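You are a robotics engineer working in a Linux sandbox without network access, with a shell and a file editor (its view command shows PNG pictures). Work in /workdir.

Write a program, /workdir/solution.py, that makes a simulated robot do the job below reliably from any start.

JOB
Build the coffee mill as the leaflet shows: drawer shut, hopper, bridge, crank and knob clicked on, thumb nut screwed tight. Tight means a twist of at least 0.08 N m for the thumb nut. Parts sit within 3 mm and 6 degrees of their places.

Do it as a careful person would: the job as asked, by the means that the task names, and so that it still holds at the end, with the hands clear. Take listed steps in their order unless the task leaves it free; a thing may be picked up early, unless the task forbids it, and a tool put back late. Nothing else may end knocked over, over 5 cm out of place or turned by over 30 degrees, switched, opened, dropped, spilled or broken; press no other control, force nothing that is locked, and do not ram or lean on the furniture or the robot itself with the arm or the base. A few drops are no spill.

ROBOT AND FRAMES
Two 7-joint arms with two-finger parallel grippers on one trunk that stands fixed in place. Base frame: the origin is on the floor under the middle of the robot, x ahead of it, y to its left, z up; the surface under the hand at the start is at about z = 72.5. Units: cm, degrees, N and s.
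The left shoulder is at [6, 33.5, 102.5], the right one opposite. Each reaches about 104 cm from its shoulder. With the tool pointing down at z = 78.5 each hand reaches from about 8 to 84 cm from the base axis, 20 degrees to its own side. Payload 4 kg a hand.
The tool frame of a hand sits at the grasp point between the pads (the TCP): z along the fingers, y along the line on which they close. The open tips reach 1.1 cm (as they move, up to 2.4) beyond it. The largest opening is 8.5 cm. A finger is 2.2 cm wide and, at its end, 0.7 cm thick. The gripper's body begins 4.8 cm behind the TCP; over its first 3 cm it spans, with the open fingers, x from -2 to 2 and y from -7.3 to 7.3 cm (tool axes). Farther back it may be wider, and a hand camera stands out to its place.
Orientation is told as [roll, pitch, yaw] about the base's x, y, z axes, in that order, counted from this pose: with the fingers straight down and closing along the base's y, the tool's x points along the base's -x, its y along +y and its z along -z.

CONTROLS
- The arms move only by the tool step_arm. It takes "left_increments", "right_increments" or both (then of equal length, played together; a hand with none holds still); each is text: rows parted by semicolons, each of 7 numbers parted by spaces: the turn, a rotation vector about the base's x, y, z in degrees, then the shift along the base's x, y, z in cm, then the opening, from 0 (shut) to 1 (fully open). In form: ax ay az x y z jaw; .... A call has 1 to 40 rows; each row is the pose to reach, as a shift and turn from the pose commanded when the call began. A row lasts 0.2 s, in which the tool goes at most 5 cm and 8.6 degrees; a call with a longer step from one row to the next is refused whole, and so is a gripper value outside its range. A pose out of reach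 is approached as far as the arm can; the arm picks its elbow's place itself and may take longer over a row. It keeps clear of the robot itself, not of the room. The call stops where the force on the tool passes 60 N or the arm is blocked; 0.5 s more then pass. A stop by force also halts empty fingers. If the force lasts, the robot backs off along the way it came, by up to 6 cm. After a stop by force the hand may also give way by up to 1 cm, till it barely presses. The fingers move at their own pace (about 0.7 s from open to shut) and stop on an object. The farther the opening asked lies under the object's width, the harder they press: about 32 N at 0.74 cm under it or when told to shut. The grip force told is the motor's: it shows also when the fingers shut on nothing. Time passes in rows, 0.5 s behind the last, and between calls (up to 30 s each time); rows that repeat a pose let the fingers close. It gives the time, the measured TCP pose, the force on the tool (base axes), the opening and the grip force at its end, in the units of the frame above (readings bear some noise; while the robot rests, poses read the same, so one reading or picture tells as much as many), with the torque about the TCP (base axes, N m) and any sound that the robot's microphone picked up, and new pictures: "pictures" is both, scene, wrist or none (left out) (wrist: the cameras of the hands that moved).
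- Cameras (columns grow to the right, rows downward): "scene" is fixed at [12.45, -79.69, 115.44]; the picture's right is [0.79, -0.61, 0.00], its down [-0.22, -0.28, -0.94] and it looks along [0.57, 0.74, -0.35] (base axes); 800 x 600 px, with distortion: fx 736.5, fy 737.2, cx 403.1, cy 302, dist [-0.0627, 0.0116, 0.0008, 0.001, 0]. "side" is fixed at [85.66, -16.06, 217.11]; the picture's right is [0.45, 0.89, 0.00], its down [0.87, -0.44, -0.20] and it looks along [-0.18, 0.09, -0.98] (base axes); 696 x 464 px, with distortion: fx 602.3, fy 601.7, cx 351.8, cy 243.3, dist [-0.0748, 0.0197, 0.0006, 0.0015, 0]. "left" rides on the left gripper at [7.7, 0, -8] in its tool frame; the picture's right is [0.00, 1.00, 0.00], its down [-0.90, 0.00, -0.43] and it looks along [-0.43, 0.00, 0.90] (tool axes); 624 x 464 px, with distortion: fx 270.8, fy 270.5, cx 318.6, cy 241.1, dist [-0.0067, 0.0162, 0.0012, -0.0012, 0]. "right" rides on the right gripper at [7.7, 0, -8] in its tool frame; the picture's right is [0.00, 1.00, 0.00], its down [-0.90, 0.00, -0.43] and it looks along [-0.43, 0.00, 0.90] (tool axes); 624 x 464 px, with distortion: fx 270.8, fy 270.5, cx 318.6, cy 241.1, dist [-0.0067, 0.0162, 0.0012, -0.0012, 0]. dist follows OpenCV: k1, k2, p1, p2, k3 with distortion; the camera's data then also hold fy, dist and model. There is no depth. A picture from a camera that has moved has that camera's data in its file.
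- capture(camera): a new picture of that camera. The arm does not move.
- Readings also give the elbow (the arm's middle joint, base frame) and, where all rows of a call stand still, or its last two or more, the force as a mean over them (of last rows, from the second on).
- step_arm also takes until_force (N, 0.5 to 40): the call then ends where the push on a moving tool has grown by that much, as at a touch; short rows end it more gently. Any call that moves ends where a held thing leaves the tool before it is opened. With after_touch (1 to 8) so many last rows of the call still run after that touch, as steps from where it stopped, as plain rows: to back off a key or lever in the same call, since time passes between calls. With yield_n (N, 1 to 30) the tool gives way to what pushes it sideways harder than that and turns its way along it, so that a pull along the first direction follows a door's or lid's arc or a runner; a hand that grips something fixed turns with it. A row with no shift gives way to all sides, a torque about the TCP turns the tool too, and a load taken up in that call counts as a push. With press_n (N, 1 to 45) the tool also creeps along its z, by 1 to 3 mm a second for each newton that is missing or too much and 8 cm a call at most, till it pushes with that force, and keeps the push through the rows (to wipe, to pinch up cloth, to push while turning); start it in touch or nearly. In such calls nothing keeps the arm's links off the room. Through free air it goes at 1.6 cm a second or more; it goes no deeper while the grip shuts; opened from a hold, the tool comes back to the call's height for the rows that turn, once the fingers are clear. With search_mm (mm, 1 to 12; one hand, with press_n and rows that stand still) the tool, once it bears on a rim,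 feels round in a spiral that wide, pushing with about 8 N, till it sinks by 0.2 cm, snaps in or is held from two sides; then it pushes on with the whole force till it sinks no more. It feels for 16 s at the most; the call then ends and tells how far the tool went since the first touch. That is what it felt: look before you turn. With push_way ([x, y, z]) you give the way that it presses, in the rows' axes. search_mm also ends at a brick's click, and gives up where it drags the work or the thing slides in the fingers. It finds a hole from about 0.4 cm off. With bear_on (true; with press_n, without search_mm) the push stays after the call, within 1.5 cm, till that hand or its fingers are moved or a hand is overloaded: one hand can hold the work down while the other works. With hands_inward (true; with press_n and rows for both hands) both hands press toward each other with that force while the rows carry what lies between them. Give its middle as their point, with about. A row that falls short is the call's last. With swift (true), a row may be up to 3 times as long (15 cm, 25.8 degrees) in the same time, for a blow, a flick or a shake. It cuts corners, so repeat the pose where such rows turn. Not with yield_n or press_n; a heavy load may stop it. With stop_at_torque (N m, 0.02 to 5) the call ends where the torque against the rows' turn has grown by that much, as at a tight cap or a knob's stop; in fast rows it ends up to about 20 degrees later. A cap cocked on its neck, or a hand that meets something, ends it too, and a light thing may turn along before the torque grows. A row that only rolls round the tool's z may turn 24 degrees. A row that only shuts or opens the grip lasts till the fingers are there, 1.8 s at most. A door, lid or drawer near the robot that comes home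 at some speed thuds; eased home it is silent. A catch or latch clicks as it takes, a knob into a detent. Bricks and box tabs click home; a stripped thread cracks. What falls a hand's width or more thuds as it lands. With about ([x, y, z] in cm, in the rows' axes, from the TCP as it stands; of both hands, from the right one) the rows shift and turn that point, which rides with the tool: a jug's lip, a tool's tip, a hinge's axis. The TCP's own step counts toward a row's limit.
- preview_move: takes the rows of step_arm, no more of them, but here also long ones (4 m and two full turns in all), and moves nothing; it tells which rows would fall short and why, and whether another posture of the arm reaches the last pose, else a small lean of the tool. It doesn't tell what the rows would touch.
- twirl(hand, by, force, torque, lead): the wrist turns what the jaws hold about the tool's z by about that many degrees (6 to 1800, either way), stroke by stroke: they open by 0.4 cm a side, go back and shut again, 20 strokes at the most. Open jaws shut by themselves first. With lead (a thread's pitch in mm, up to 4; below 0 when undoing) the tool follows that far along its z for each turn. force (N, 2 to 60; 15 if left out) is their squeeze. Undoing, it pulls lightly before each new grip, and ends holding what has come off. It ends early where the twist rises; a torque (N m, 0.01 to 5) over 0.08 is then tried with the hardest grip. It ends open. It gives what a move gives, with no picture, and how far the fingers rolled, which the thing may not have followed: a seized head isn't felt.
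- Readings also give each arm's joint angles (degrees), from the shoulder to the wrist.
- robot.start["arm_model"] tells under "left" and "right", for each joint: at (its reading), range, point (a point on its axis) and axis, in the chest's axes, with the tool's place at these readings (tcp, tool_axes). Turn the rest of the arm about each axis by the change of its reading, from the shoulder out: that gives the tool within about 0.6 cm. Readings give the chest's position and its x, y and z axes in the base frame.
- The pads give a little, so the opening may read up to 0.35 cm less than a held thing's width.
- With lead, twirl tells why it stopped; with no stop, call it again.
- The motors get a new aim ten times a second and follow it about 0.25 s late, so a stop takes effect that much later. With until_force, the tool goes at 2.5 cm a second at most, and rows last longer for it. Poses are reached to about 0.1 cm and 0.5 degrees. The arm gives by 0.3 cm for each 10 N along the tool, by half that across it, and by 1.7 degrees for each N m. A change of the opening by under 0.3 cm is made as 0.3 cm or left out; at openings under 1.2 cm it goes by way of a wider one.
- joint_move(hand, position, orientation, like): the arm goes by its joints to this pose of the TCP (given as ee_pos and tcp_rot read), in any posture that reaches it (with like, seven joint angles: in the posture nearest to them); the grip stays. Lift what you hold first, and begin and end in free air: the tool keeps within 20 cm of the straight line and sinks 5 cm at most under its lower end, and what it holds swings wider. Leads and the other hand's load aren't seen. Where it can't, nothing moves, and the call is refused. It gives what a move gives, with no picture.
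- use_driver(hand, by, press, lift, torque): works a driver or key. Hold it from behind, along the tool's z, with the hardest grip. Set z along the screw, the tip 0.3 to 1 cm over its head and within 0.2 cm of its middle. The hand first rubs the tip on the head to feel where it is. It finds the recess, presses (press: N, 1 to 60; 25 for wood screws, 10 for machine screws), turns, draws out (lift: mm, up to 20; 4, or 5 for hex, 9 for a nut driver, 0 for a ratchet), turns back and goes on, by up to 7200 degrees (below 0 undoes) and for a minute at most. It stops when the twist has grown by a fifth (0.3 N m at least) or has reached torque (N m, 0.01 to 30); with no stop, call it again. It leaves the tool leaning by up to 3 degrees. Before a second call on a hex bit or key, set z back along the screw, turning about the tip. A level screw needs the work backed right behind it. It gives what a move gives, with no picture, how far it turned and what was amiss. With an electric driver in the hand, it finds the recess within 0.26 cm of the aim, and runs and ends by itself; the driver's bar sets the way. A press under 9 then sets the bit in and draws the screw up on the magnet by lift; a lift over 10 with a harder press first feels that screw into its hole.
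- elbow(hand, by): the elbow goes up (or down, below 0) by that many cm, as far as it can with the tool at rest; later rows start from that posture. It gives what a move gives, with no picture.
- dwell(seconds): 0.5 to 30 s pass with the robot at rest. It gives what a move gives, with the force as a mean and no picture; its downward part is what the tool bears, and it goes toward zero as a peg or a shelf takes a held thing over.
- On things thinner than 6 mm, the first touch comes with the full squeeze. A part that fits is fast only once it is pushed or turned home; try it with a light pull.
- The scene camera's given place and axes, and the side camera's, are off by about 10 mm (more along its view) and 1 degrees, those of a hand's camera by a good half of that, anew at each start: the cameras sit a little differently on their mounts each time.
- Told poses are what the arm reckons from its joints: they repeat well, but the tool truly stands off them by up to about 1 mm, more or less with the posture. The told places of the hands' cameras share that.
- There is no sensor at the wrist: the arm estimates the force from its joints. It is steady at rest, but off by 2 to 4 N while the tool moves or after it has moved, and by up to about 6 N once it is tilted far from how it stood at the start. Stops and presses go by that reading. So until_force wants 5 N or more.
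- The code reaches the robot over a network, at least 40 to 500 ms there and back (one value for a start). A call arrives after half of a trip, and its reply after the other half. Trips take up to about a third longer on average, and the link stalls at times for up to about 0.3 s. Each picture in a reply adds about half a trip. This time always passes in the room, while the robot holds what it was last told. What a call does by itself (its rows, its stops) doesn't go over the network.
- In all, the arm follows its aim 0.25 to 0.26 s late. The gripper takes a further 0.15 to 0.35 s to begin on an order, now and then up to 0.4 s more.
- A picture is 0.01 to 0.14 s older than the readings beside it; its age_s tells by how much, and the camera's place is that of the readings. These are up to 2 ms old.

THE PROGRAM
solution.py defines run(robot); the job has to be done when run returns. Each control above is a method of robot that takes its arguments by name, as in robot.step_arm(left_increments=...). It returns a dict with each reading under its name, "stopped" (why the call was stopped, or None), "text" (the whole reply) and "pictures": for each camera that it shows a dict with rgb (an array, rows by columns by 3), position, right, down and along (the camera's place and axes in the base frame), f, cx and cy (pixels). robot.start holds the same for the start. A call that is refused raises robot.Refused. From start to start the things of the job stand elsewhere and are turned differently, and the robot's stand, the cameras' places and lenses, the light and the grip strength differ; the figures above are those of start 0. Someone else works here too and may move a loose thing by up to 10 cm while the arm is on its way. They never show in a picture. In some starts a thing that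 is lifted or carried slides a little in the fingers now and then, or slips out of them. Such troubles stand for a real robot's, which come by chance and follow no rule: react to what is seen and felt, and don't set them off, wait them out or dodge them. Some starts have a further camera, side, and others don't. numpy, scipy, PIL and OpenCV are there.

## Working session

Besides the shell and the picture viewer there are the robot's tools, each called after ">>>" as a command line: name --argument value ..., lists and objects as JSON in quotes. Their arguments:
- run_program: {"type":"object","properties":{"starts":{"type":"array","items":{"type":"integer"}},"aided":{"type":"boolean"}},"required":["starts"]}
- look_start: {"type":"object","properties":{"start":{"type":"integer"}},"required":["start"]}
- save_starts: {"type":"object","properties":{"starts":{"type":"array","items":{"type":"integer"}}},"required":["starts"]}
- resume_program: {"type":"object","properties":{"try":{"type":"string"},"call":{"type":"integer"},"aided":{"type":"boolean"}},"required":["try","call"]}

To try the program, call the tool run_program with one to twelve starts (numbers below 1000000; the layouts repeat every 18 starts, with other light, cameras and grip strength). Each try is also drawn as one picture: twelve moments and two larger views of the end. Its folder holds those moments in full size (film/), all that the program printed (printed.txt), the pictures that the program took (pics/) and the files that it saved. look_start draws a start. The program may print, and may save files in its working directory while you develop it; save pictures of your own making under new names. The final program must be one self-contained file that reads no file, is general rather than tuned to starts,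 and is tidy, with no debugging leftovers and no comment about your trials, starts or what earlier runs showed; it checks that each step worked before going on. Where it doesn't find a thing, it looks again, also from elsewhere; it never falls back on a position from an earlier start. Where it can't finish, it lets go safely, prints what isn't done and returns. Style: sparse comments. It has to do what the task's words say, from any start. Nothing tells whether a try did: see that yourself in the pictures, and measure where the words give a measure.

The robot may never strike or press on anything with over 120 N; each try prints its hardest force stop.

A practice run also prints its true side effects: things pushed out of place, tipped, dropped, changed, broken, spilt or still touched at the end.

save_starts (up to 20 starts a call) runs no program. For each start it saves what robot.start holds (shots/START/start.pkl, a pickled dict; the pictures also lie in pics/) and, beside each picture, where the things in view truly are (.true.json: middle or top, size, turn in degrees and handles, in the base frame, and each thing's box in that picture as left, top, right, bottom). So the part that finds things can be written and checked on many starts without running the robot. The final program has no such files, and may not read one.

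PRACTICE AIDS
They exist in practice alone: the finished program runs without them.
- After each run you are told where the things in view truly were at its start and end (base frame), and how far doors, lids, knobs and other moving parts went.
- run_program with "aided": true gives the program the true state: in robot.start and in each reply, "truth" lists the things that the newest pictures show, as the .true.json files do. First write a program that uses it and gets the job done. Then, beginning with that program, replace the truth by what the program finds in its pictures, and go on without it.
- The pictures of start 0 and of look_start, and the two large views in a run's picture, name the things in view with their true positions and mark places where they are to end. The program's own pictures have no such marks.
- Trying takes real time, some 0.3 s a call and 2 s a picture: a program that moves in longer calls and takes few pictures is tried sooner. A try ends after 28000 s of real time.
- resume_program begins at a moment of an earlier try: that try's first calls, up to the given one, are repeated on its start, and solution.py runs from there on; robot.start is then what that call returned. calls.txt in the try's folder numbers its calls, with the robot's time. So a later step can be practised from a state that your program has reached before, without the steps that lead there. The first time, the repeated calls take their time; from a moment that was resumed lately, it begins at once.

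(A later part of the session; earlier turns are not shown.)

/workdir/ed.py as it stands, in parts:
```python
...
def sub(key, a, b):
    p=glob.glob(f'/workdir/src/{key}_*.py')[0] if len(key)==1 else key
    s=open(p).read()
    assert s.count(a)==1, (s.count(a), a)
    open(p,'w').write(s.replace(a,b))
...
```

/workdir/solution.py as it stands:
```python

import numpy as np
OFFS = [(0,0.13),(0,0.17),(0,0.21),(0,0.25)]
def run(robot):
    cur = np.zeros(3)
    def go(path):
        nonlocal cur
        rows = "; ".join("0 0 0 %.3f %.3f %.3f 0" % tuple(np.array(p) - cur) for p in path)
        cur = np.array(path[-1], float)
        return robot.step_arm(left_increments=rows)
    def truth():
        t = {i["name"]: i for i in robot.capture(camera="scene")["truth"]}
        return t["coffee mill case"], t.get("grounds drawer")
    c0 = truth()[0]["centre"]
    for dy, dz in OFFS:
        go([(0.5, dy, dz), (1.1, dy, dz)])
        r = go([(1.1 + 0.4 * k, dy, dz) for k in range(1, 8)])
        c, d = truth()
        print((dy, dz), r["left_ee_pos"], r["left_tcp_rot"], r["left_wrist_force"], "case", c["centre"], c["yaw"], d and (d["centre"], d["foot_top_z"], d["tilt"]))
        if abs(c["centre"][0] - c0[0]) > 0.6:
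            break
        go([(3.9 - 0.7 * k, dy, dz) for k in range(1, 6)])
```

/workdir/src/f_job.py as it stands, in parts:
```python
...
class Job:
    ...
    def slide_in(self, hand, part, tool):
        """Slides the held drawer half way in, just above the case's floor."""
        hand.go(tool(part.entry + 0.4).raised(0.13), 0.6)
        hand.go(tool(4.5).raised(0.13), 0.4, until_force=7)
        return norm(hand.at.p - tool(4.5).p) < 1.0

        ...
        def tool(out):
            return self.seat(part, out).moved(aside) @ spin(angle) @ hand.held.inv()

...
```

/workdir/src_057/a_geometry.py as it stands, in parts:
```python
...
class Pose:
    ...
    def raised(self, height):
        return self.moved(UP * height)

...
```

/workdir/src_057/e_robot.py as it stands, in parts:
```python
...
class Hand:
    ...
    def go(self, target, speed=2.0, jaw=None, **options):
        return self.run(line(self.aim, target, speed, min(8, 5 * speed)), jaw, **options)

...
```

```bash
cd /workdir && python - <<'E'
from ed import *
sub('f','''        """Slides the held drawer half way in, just above the case's floor."""
        hand.go(tool(part.entry + 0.4).raised(0.13), 0.6)
        hand.go(tool(4.5).raised(0.13), 0.4, until_force=7)
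''','''        """Slides the held drawer half way in, just above the case's floor; after a miss, lower or higher."""
        lift = (0.12, -0.02, 0.25, 0.05, 0.18, -0.1)[part.misses % 6]
        hand.go(tool(part.entry + 0.4).raised(lift), 0.6)
        hand.go(tool(4.5).raised(lift), 0.4, until_force=7)
''')
E
grep -n "misses" src/*.py; cat src/e_robot.py; cat build.py
```

```text
src/d_scene.py:60:    misses: int = 0                    # how often it has caught on the way in
src/f_job.py:391:        lift = (0.12, -0.02, 0.25, 0.05, 0.18, -0.1)[part.misses % 6]
src/f_job.py:441:            aside = np.array([0.0, (0, 0, -0.13, 0.13, -0.26, 0.26)[part.misses % 6], 0])
src/f_job.py:448:            part.misses += 1
from d_scene import *


# ---------------------------------------------------------------- arms

EASY = np.array([-20.0, 40.0, -45.0, 75.0, 25.0, 75.0, 70.0])


class Arm:
    def __init__(self, model, chest):
        self.zero = np.array(model["at"])
        self.low, self.high = np.array(model["range"], float).T + np.outer((1, -1), (4, 4, 4, 12, 4, 4, 4))
        self.points, self.axes = chest @ model["point"], np.array(model["axis"]) @ chest.R.T
        self.tool = chest @ Pose(model["tcp"], np.array(model["tool_axes"]).T)
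        self.roll_sense = np.sign(self.axes[6] @ self.tool.R[:, 2])

    def forward(self, joints):
        moved, points, axes = Pose(), [], []
        for point, axis, angle in zip(self.points, self.axes, joints - self.zero):
            points.append(moved @ point)
            axes.append(moved.R @ axis)
            R = turn(axis * angle)
            moved = moved @ Pose(point - R @ point, R)
        return moved @ self.tool, np.array(points), np.array(axes)

    def solve(self, target, joints, any_roll=False):
        """The posture that the arm comes to from these joint angles, or None."""
        joints, free = np.array(joints, float), np.ones(7)
        for _ in range(30):
            tool, points, axes = self.forward(joints)
            twist = swing(tool.R[:, 2], target.R[:, 2]) if any_roll else turn_of(target.R @ tool.R.T)
            miss = np.concatenate([target.p - tool.p, 30 * np.radians(twist)])
            if norm(miss) < 0.3:
                joints[6] = wrap(joints[6] + self.roll_sense * Pose(R=tool.R.T @ target.R).yaw)
                return joints
            slopes = np.hstack([np.cross(axes, tool.p - points), 30 * axes]).T * free
            step = np.degrees(slopes.T @ np.linalg.solve(slopes @ slopes.T + 2 * np.eye(6), miss))
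            wanted = joints + step * min(1, 15 / max(np.abs(step).max(), 1e-9))
            joints = np.clip(wanted, self.low, self.high)
            free = np.where(wanted != joints, 0.2, free)
        return None

    def strain(self, *poses):
        """How awkward these poses are for the arm; infinite where one is out of reach."""
        joints, worst = EASY, 0.0
        for pose in poses:
            joints = self.solve(pose, joints, any_roll=True)
            if joints is None or abs(joints[6]) > 160:
                return np.inf
            worst = max(worst, norm(joints - EASY) / 120 + max(0, 30 - joints[3]) / 15 + max(0, abs(joints[5]) - 100) / 15)
        return worst


def line(a, b, step, angle=8.0, long_way=False):
    """Poses from a to b; the tool may roll the long way round."""
    tip = swing(a.R[:, 2], b.R[:, 2])
    roll = Pose(R=(turn(tip) @ a.R).T @ b.R).yaw
    roll -= np.copysign(360, roll) * long_way
    count = int(np.ceil(max(norm(b.p - a.p) / step, np.hypot(norm(tip), roll) / angle, 1)))
    return [Pose(a.p + (b.p - a.p) * k, turn(tip * k) @ a.R @ turn((0, 0, roll * k))) for k in np.arange(1, count + 1) / count]


class Link:
    """Calls the robot's controls and counts the clicks that it hears."""

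    def __init__(self, robot):
        self.robot, self.clicks = robot, 0

    def __call__(self, control, **arguments):
        try:
            reply = getattr(self.robot, control)(**arguments)
        except self.robot.Refused as refusal:
            raise Trouble(f"{control} was refused: {refusal}")
        self.clicks += any("heard" in text and ("snap" in text or "click" in text) for text in reply.get("text", "").split("\n"))
        return reply


class Hand:
    def __init__(self, link, name, scene):
        self.link, self.name, self.scene, robot = link, name, scene, link.robot
        self.side = 1 if name == "left" else -1
        self.arm = Arm(robot.start["arm_model"][name], Pose(robot.start["chest position"], np.array(robot.start["chest axes"]).T))
        self.mount, self.offset = np.zeros(6), np.zeros(3)
        self.load = self.hold = self.held = None
        self.parked = False
        self.read(robot.start)
        self.aim, self.jaw = self.at, self.gap

    def read(self, reply):
        rot = Rotation.from_euler("xyz", reply[self.name + "_tcp_rot"], degrees=True).as_matrix()
        self.at = Pose(np.array(reply[self.name + "_ee_pos"]) + self.offset, rot @ TOOL_DOWN)
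        self.gap = reply[self.name + "_finger_gap"]
        self.joints = np.array(reply[self.name + "_joint angles"])
        return reply

    def play(self, poses, jaw=None, **options):
        """Runs the poses as rows and tells whether they were cut short."""
        self.jaw, self.parked = self.jaw if jaw is None else jaw, False
        opening = np.clip(self.jaw / OPEN, 0, 1)
        rows = "; ".join(" ".join(f"{v:.3f}" for v in (*turn_of(p.R @ self.aim.R.T), *(p.p - self.aim.p), opening)) for p in poses)
        reply = self.read(self.link("step_arm", **{self.name + "_increments": rows}, **options))
        cut = bool(reply["stopped"]) or "out of reach" in reply["text"] or norm(self.at.p - poses[-1].p) > 0.8
        self.aim = self.at if cut or "press_n" in options else poses[-1]
        if self.load and ("left the tool" in reply["text"] or self.gap < 0.5 * self.hold.width):
            raise Slip(f"the {self.lose_load().name} slipped out of the fingers")
        return cut

    def lose_load(self):
        part, self.load = self.load, None
        part.pose, part.last = None, self.at @ self.held
        return part

    def run(self, poses, jaw=None, **options):
        size = 40 if all(norm(turn_of(pose.R @ poses[0].R.T)) < 80 for pose in poses) else 21
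        return any(self.play(poses[k:k + size], jaw, **options) for k in range(0, len(poses), size))

    def go(self, target, speed=2.0, jaw=None, **options):
        return self.run(line(self.aim, target, speed, min(8, 5 * speed)), jaw, **options)

    def grip(self, gap):
        self.play([self.aim], gap)

    def spread(self, gap):
        """Sets the empty fingers, first backing off to where that touches nothing."""
        if not self.load and abs(gap - self.jaw) > 0.2:
            spots = (self.aim.backed(d) for d in np.arange(0, 12, 0.5))
            spot = next((s for s in spots if all(self.room(s, g) > 0.6 for g in np.linspace(self.gap, gap, 4))), self.aim.raised(8))
            if norm(spot.p - self.aim.p) > 0:
                self.go(spot)
            self.grip(gap)

    def room(self, tool, gap=None, skip=()):
        """How much room the hand and its load have to spare at that pose."""
        points, need = hand_points(round(self.gap if gap is None else gap, 1))
        spare = (self.scene.room(tool @ points, [*skip, self.load]) - need).min()
        if self.load:
            spare = min(spare, self.scene.room(tool @ self.held @ self.load.shape.points[::4], [*skip, self.load]).min())
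        return spare

    def follows(self, poses, joints=None):
        """Whether the arm can follow the poses with its links clear of the table and the things."""
        def spare(joints):
            elbow, wrist = self.arm.forward(joints)[1][[3, 5]]
            return min(elbow[2] - TABLE - 16, self.scene.room(np.linspace(elbow, wrist, 6), [self.load]).min() - 5.5)

        least, joints = (min(0, spare(self.joints) - 0.5), self.joints) if joints is None else (0, joints)
        for pose in poses:
            joints = self.arm.solve(pose, joints)
            if joints is None or spare(joints) < least:
                return False
        return True

    def connects(self, a, b):
        """Whether the arm can go up from one pose and over to the other."""
        joints, high = self.arm.solve(a, EASY, any_roll=True), a.raised(max(3, b.p[2] - a.p[2]))
        return joints is not None and any(self.follows([a, high] + line(high, b, 8, 15, long_way), joints) for long_way in (False, True))

    def route(self, target):
        """Rows along the lowest free way to the target, or None."""
        least = min(1.0, self.room(self.aim), self.room(target)) - 0.1
        for rise in (0, 2, 4, 7, 11, 16, 22) if self.room(target) > -0.2 else ():
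            for way in (UP, np.array([-0.6, 0, 0.8]))[:1 + (rise > 0)]:
                for first, second in ((1, 0), (0, 1), (1, 1))[:3 if rise else 1]:
                    a, b = self.aim.moved(way * rise * first), target.moved(way * rise * second)
                    for long_way in (False, True):
                        def path(step, angle):
                            return (line(self.aim, a, step) * first * (rise > 0) + line(a, b, step, angle, long_way)
                                    + line(b, target, step) * second)

                        rows = path(2.5 if self.load else 4.5, 8)
                        if self.follows(rows):
                            if all(self.room(pose) > least for pose in path(1.0, 4)):
                                return rows
                            break
        return None

    def travel(self, target, gap=OPEN):
        self.spread(gap)
        rows = self.route(target)
        if rows is None or self.run(rows + rows[-1:]):
            raise Trouble(f"the {self.name} hand found no free way")

    def free_spot(self, pose, way, gap, least=1.0):
        """The nearest pose along the way from there with a finger's breadth to spare."""
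        spots = (pose.moved(way * d) for d in np.arange(least, 12, 0.5))
        return next((spot for spot in spots if self.room(spot, gap) > 1.0), pose.moved(way * max(least, 4)))

    def withdraw(self, way=None, speed=1.5):
        return self.go(self.free_spot(self.aim, -self.aim.R[:, 2] if way is None else way, self.gap), speed)

    def release(self):
        part, self.load = self.load, None
        part.pose = self.at @ self.held
        self.grip(min(OPEN, self.hold.width + 1.2))
        self.withdraw()

    def let_go(self):
        """Opens the fingers where they are, first lowering anything that is still between them."""
        below = list(itertools.takewhile(lambda pose: self.room(pose) > 0.3, (self.aim.raised(-d) for d in np.arange(0.5, 30, 0.5))))
        if below and self.gap > self.jaw + 0.1:
            self.go(below[-1], 0.5, until_force=6)
        if self.load:
            self.lose_load()
        self.grip(min(OPEN, self.gap + 1.5))
        self.withdraw()

    def park(self):
        if self.parked:
            return
        for way in (UP, (-0.6, 0, 0.8), (-0.9, 0, 0.4)):
            high = self.aim.moved(np.multiply(way, max(0, TABLE + 29 - self.aim.p[2]) / way[2]))
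            if self.follows(line(self.aim, high, 4)):
                break
        for _ in range(4):
            self.go(high, 4.5)
            try:
                self.read(self.link("joint_move", hand=self.name, position=[36.0, 42.0 * self.side, TABLE + 33],
                                    orientation=[0.0, 0.0, 70.0 * self.side], like=[-55.0, 20.0, -55.0, 100.0, 15.0, 75.0, 110.0]))
            except Trouble:
                high = high.moved((-2, 6 * self.side, 2))
            else:
                self.aim, self.parked = self.at, True
                return
        raise Trouble(f"the {self.name} hand cannot get out of the way")

    def look(self):
        view = View(self.link("capture", camera=self.name)["pictures"][self.name], self.mount, self.gap)
        self.offset += 0.3 * (view.tool.p - self.at.p)
        self.aim = self.at = view.tool
        return view

    def look_at(self, point, distance, yaw, pitch):
        """A view of the point, with the tool leaning or farther off where it must; None if there is no such place."""
        self.spread(OPEN)
        outward = np.cross(unit((point - self.arm.points[0]) * (1, 1, 0)), UP)
        for extra, lean, more in sorted(grid((0, 3, 7, 12), (0, 15, 30, 45), (0, 30)), key=lambda o: o[0] / 3 + o[1] / 15 + o[2] / 20):
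            R = turn(outward * lean) @ turn((0, 0, self.side * (yaw + more))) @ turn((0, pitch, 0)) @ TOOL_DOWN
            pose = Pose(point - R @ (CAMERA @ (0, 0, distance + extra)), R)
            rows = self.room(pose) > 1.2 and self.arm.strain(pose) < 2.6 and self.route(pose)
            if rows:
                self.run(rows + rows[-1:])
                return self.look()
        return None

    def survey(self, point, distance, angles=((0, 15, 0), (0, 135, 0))):
        """Views of the point; each angle is an extra distance, a yaw and a pitch."""
        angles = angles[::-1] if self.joints[6] < 70 else angles
        views = [view for view in (self.look_at(point, distance + extra, yaw, pitch) for extra, yaw, pitch in angles) if view]
        if not views:
            raise Trouble(f"the {self.name} hand cannot get a view there")
        return views
"""build.py [final] [RESUME=path]: joins src/ into solution.py"""
import sys, glob, re
text = ""
for f in sorted(glob.glob("/workdir/src/[a-z]_*.py")):
    body = open(f).read()
    body = re.sub(r"^from [a-z]_\w+ import \*\n", "", body)
    text += body
if "final" not in sys.argv:
    tail = open("/workdir/devtail.py").read()
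    for a in sys.argv[1:]:
        if "=" in a:
            k, v = a.split("=", 1)
            tail = tail.replace(f"{k} = None", f"{k} = {v!r}")
    text += "\n\n" + tail
open("/workdir/solution.py", "w").write(text)
compile(text, "solution.py", "exec")
print(len(text.split("\n")), "lines")
```

```bash
cd /workdir && python build.py final && cp solution.py final_v3.py && cp -r src src_064 && md5sum solution.py && awk 'length>150' solution.py | wc -l && python -m pyflakes solution.py 2>&1 | head; grep -n -i "start [0-9]\|run [0-9]\|debug\|pickle\|open(" solution.py | head; head -30 solution.py
```

```text
1618 lines
8bfa1caf55f3938c145892db334e5412  solution.py
0
python3.13: No module named pyflakes
"""Builds the coffee mill. Parts are found by matching their outlines in the hand cameras' pictures."""
import contextlib
import copy
import itertools
from dataclasses import dataclass
from functools import lru_cache

import cv2
import numpy as np
from scipy.spatial.transform import Rotation

TABLE = 72.5
UP = np.array([0.0, 0.0, 1.0])
TOOL_DOWN = np.diag([-1.0, 1.0, -1.0])


class Trouble(Exception):
    pass


class Slip(Trouble):
    pass


# ---------------------------------------------------------------- geometry

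def turn(vector):
    return cv2.Rodrigues(np.radians(np.asarray(vector, float)))[0]
```

>>> run_program --starts '[504,505,506,507,508,509]'

```text
start 504: the program ran to its end; ended at 1046 s after 397 calls; force stops 0; side effects: none; picture: runs/064_start504/film.png
truly, at the start (base frame, cm): coffee mill case middle [58.5, -5.7, 76.6], turned 171.0 degrees; grounds drawer middle [53.7, 24.0, 75.5], turned -74.0 degrees; burr ring middle [70.0, 35.1, 74.5], turned -121.0 degrees; burr spindle middle [72.8, 17.2, 79.1], turned -91.0 degrees; notched collar middle [78.0, -41.5, 72.9], turned -75.0 degrees; bean hopper middle [75.0, -22.3, 75.3], turned -28.0 degrees; bearing bridge middle [72.8, 26.4, 74.3], turned -20.0 degrees; mill crank middle [51.0, -31.3, 74.4], turned 162.0 degrees; thumb nut middle [52.5, -40.1, 73.8], turned -23.0 degrees; crank knob middle [79.8, -34.6, 73.7], turned 26.0 degrees; green prep board middle [61.5, -29.9, 72.9], turned -104.0 degrees; cream prep board middle [62.9, 22.9, 73.4], turned -91.0 degrees
truly, at the end (base frame, cm): coffee mill case middle [62.8, -0.8, 76.6], turned -90.0 degrees; grounds drawer middle [60.1, -0.8, 75.9], turned -90.0 degrees; burr ring middle [62.5, -0.8, 80.2], turned -97.0 degrees; burr spindle middle [62.5, -0.7, 83.5], turned -50.0 degrees; notched collar middle [77.7, -49.3, 72.9], turned -113.0 degrees; bean hopper middle [62.5, -0.8, 82.7], turned 66.0 degrees; bearing bridge middle [62.5, -0.8, 85.1], turned -90.0 degrees; mill crank middle [51.0, -31.3, 74.4], turned 162.0 degrees; thumb nut middle [52.5, -40.1, 73.8], turned -23.0 degrees; crank knob middle [79.8, -34.6, 73.7], turned 26.0 degrees; green prep board middle [61.5, -29.9, 72.9], turned -104.0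 degrees
Trouble: the collar has moved.
Trouble: the fingers did not get hold of the collar.
Trouble: the fingers did not get hold of the collar.
Trouble: the fingers did not get hold of the collar.
Trouble: the collar cannot be reached.
Trouble: the collar cannot be reached.
Trouble: the collar cannot be reached.
Trouble: the collar cannot be reached.
Trouble: the collar cannot be reached.
Trouble: the collar cannot be reached.
Trouble: the collar cannot be reached.
Trouble: the collar cannot be reached.
Not done: collar, crank, nut, knob

start 505: the program ran to its end; ended at 1237 s after 484 calls; force stops 0; side effects: none; picture: runs/064_start505/film.png
truly, at the start (base frame, cm): coffee mill case middle [58.3, -4.9, 76.6], turned 82.0 degrees; grounds drawer middle [61.2, 17.8, 75.5], turned 8.0 degrees; burr ring middle [51.9, 31.5, 74.8], turned 178.0 degrees; burr spindle middle [74.3, 19.0, 79.1], turned -88.0 degrees; notched collar middle [71.5, -34.2, 73.7], turned 150.0 degrees; bean hopper middle [76.7, -20.1, 75.1], turned -180.0 degrees; bearing bridge middle [73.9, 28.0, 74.3], turned 42.0 degrees; mill crank middle [61.4, -23.8, 74.4], turned 61.0 degrees; thumb nut middle [65.3, -37.9, 74.2], turned -9.0 degrees; crank knob middle [74.6, -45.8, 73.7], turned -86.0 degrees; green prep board middle [65.1, -32.1, 72.9], turned -91.0 degrees; cream prep board middle [64.1, 24.3, 73.4], turned -88.0 degrees
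truly, at the end (base frame, cm): coffee mill case middle [63.7, -1.2, 76.6], turned -90.0 degrees; grounds drawer middle [61.0, -1.3, 75.9], turned -90.0 degrees; burr ring middle [63.4, -1.2, 80.2], turned -129.0 degrees; burr spindle middle [63.4, -1.2, 83.5], turned -109.0 degrees; notched collar middle [63.4, -1.2, 86.5], turned 102.0 degrees; bean hopper middle [63.4, -1.2, 82.7], turned -128.0 degrees; bearing bridge middle [63.4, -1.2, 85.1], turned 91.0 degrees; mill crank middle [63.4, -5.1, 88.0], turned -91.0 degrees; thumb nut middle [63.4, -1.3, 89.1], turned 92.0 degrees; crank knob middle [63.3, -9.1, 89.6], turned 76.0 degrees; green prep board middle [65.1, -32.1, 72.9], turned -91.0 degrees
Trouble: the fingers did not get hold of the hopper.
Trouble: the crank slipped out of the fingers.
The coffee mill is built.

start 506: the program ran to its end; ended at 2465 s after 957 calls; force stops 0; side effects: none; picture: runs/064_start506/film.png
truly, at the start (base frame, cm): coffee mill case middle [65.9, 9.2, 76.6], turned 107.0 degrees; grounds drawer middle [53.9, 26.6, 75.5], turned -114.0 degrees; burr ring middle [56.8, 41.6, 74.8], turned -111.0 degrees; burr spindle middle [72.5, 26.5, 79.1], turned -92.0 degrees; notched collar middle [55.4, -19.2, 73.7], turned -27.0 degrees; bean hopper middle [74.7, -12.3, 75.3], turned 165.0 degrees; bearing bridge middle [65.8, 39.0, 74.0], turned -84.0 degrees; mill crank middle [48.2, -10.6, 74.1], turned -83.0 degrees; thumb nut middle [59.1, -30.9, 74.2], turned 11.0 degrees; crank knob middle [71.4, -26.8, 74.5], turned 141.0 degrees; green prep board middle [63.7, -23.0, 72.9], turned -84.0 degrees
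truly, at the end (base frame, cm): coffee mill case middle [62.6, 3.3, 76.6], turned -90.0 degrees; grounds drawer middle [59.9, 3.3, 75.9], turned -90.0 degrees; burr ring middle [62.3, 3.3, 80.2], turned -92.0 degrees; burr spindle middle [62.3, 3.2, 83.5], turned -85.0 degrees; notched collar middle [62.3, 3.2, 86.5], turned 163.0 degrees; bean hopper middle [62.3, 3.3, 82.7], turned -148.0 degrees; bearing bridge middle [62.3, 3.3, 85.1], turned 90.0 degrees; mill crank middle [62.2, -0.6, 88.0], turned -92.0 degrees; thumb nut middle [62.4, 3.1, 89.1], turned 77.0 degrees; crank knob middle [62.0, -4.7, 89.6], turned 31.0 degrees
Trouble: the left hand found no free way.
Trouble: the drawer does not go in.
Trouble: the drawer does not go in.
Trouble: the drawer does not go in.
Trouble: the drawer has moved.
Trouble: the collar slipped out of the fingers.
Trouble: the crank slipped out of the fingers.
Trouble: the crank slipped out of the fingers.
Trouble: the knob slipped out of the fingers.
The coffee mill is built.

start 507: the program ran to its end; ended at 1118 s after 452 calls; force stops 0; side effects: none; picture: runs/064_start507/film.png
truly, at the start (base frame, cm): coffee mill case middle [53.4, -11.1, 76.6], turned -176.0 degrees; grounds drawer middle [53.8, 7.0, 75.5], turned 169.0 degrees; burr ring middle [67.8, 13.4, 74.8], turned -105.0 degrees; burr spindle middle [64.2, 5.1, 79.1], turned -90.0 degrees; notched collar middle [67.5, -37.6, 73.7], turned -142.0 degrees; bean hopper middle [50.4, -45.3, 75.3], turned -19.0 degrees; bearing bridge middle [71.8, 26.5, 73.5], turned 175.0 degrees; mill crank middle [71.6, -29.1, 73.6], turned -83.0 degrees; thumb nut middle [44.1, -36.4, 74.2], turned -29.0 degrees; crank knob middle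 [60.9, -23.7, 74.0], turned 48.0 degrees; green prep board middle [56.4, -36.5, 72.9], turned -81.0 degrees; cream prep board middle [54.3, 10.7, 73.4], turned -90.0 degrees
truly, at the end (base frame, cm): coffee mill case middle [55.8, -11.5, 76.6], turned -89.0 degrees; grounds drawer middle [53.1, -11.6, 75.9], turned -89.0 degrees; burr ring middle [55.5, -11.5, 80.2], turned -102.0 degrees; burr spindle middle [55.5, -11.5, 83.5], turned -69.0 degrees; notched collar middle [55.5, -11.5, 86.5], turned -35.0 degrees; bean hopper middle [55.5, -11.5, 82.7], turned 50.0 degrees; bearing bridge middle [55.5, -11.5, 85.1], turned 90.0 degrees; mill crank middle [55.4, -15.4, 88.0], turned -90.0 degrees; thumb nut middle [55.5, -11.6, 89.1], turned -59.0 degrees; crank knob middle [55.4, -19.4, 89.6], turned 150.0 degrees; green prep board middle [56.4, -36.5, 72.9], turned -81.0 degrees
Trouble: the hopper has moved.
Trouble: the crank slipped out of the fingers.
The coffee mill is built.

start 508: the program ran to its end; ended at 1040 s after 411 calls; force stops 0; side effects: none; picture: runs/064_start508/film.png
truly, at the start (base frame, cm): coffee mill case middle [55.7, -8.6, 76.6], turned -97.0 degrees; grounds drawer middle [38.1, 6.3, 75.5], turned 98.0 degrees; burr ring middle [42.8, 22.7, 74.8], turned 5.0 degrees; burr spindle middle [63.3, 9.6, 79.1], turned -86.0 degrees; notched collar middle [54.2, -27.0, 73.7], turned -156.0 degrees; bean hopper middle [43.1, -46.2, 75.1], turned 4.0 degrees; bearing bridge middle [60.1, 24.2, 74.0], turned 148.0 degrees; mill crank middle [62.1, -41.9, 74.1], turned -27.0 degrees; thumb nut middle [39.8, -25.0, 74.2], turned -36.0 degrees; crank knob middle [33.1, -21.0, 73.7], turned 110.0 degrees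; cream prep board middle [52.9, 14.3, 73.4], turned -86.0 degrees; green prep board middle [46.2, -34.2, 72.9], turned -88.0 degrees; coffee mill leaflet middle [82.5, -8.3, 85.8], turned -96.0 degrees
truly, at the end (base frame, cm): coffee mill case middle [49.9, -10.0, 76.6], turned -89.0 degrees; grounds drawer middle [47.2, -10.0, 75.9], turned -89.0 degrees; burr ring middle [49.6, -9.9, 80.2], turned 42.0 degrees; burr spindle middle [49.5, -10.0, 83.5], turned -35.0 degrees; notched collar middle [49.6, -10.0, 86.5], turned -54.0 degrees; bean hopper middle [49.6, -10.0, 82.7], turned 132.0 degrees; bearing bridge middle [49.6, -10.0, 85.1], turned 90.0 degrees; mill crank middle [49.5, -13.9, 88.0], turned -91.0 degrees; thumb nut middle [49.5, -10.1, 89.1], turned -95.0 degrees; crank knob middle [49.4, -17.9, 89.6], turned 48.0 degrees; green prep board middle [46.2, -34.2, 72.9], turned -88.0 degrees; yellow beaker middle [58.5, -60.0, 76.9], turned -90.0 degrees
The coffee mill is built.

start 509: the program ran to its end; ended at 955 s after 398 calls; force stops 0; side effects: none; picture: runs/064_start509/film.png
truly, at the start (base frame, cm): coffee mill case middle [56.8, 5.4, 76.6], turned 89.0 degrees; grounds drawer middle [40.0, 29.8, 75.5], turned -69.0 degrees; burr ring middle [55.9, 32.2, 74.8], turned -162.0 degrees; burr spindle middle [63.8, 27.8, 79.1], turned -93.0 degrees; notched collar middle [54.5, -28.6, 73.7], turned 159.0 degrees; bean hopper middle [60.0, -10.4, 75.2], turned -168.0 degrees; bearing bridge middle [63.3, 20.3, 73.5], turned -179.0 degrees; mill crank middle [43.1, -9.4, 74.1], turned 140.0 degrees; thumb nut middle [63.7, -32.3, 74.2], turned 175.0 degrees; crank knob middle [41.4, -29.1, 74.5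], turned -138.0 degrees; green prep board middle [51.2, -21.9, 72.9], turned -92.0 degrees; cream prep board middle [54.0, 33.8, 73.4], turned -93.0 degrees; yellow beaker middle [63.5, -45.0, 76.9], turned -90.0 degrees; green beaker middle [73.0, -40.5, 76.9], turned -90.0 degrees
truly, at the end (base frame, cm): coffee mill case middle [53.2, 5.9, 76.6], turned -89.0 degrees; grounds drawer middle [50.5, 5.8, 75.9], turned -89.0 degrees; burr ring middle [52.9, 5.8, 80.2], turned -129.0 degrees; burr spindle middle [52.9, 5.8, 83.5], turned -38.0 degrees; notched collar middle [52.9, 5.8, 86.5], turned 105.0 degrees; bean hopper middle [52.9, 5.9, 82.7], turned 136.0 degrees; bearing bridge middle [52.9, 5.9, 85.1], turned -89.0 degrees; mill crank middle [53.0, 2.0, 88.0], turned -90.0 degrees; thumb nut middle [53.0, 5.7, 89.1], turned 133.0 degrees; crank knob middle [53.0, -2.1, 89.6], turned -56.0 degrees; cream prep board middle [54.0, 33.8, 73.4], turned -93.0 degrees; yellow beaker middle [63.5, -45.0, 76.9], turned -90.0 degrees; green prep board middle [51.2, -21.9, 72.9], turned -92.0 degrees; yellow beaker lid middle [62.5, -55.5, 73.5], turned -90.0 degrees
The coffee mill is built.
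```

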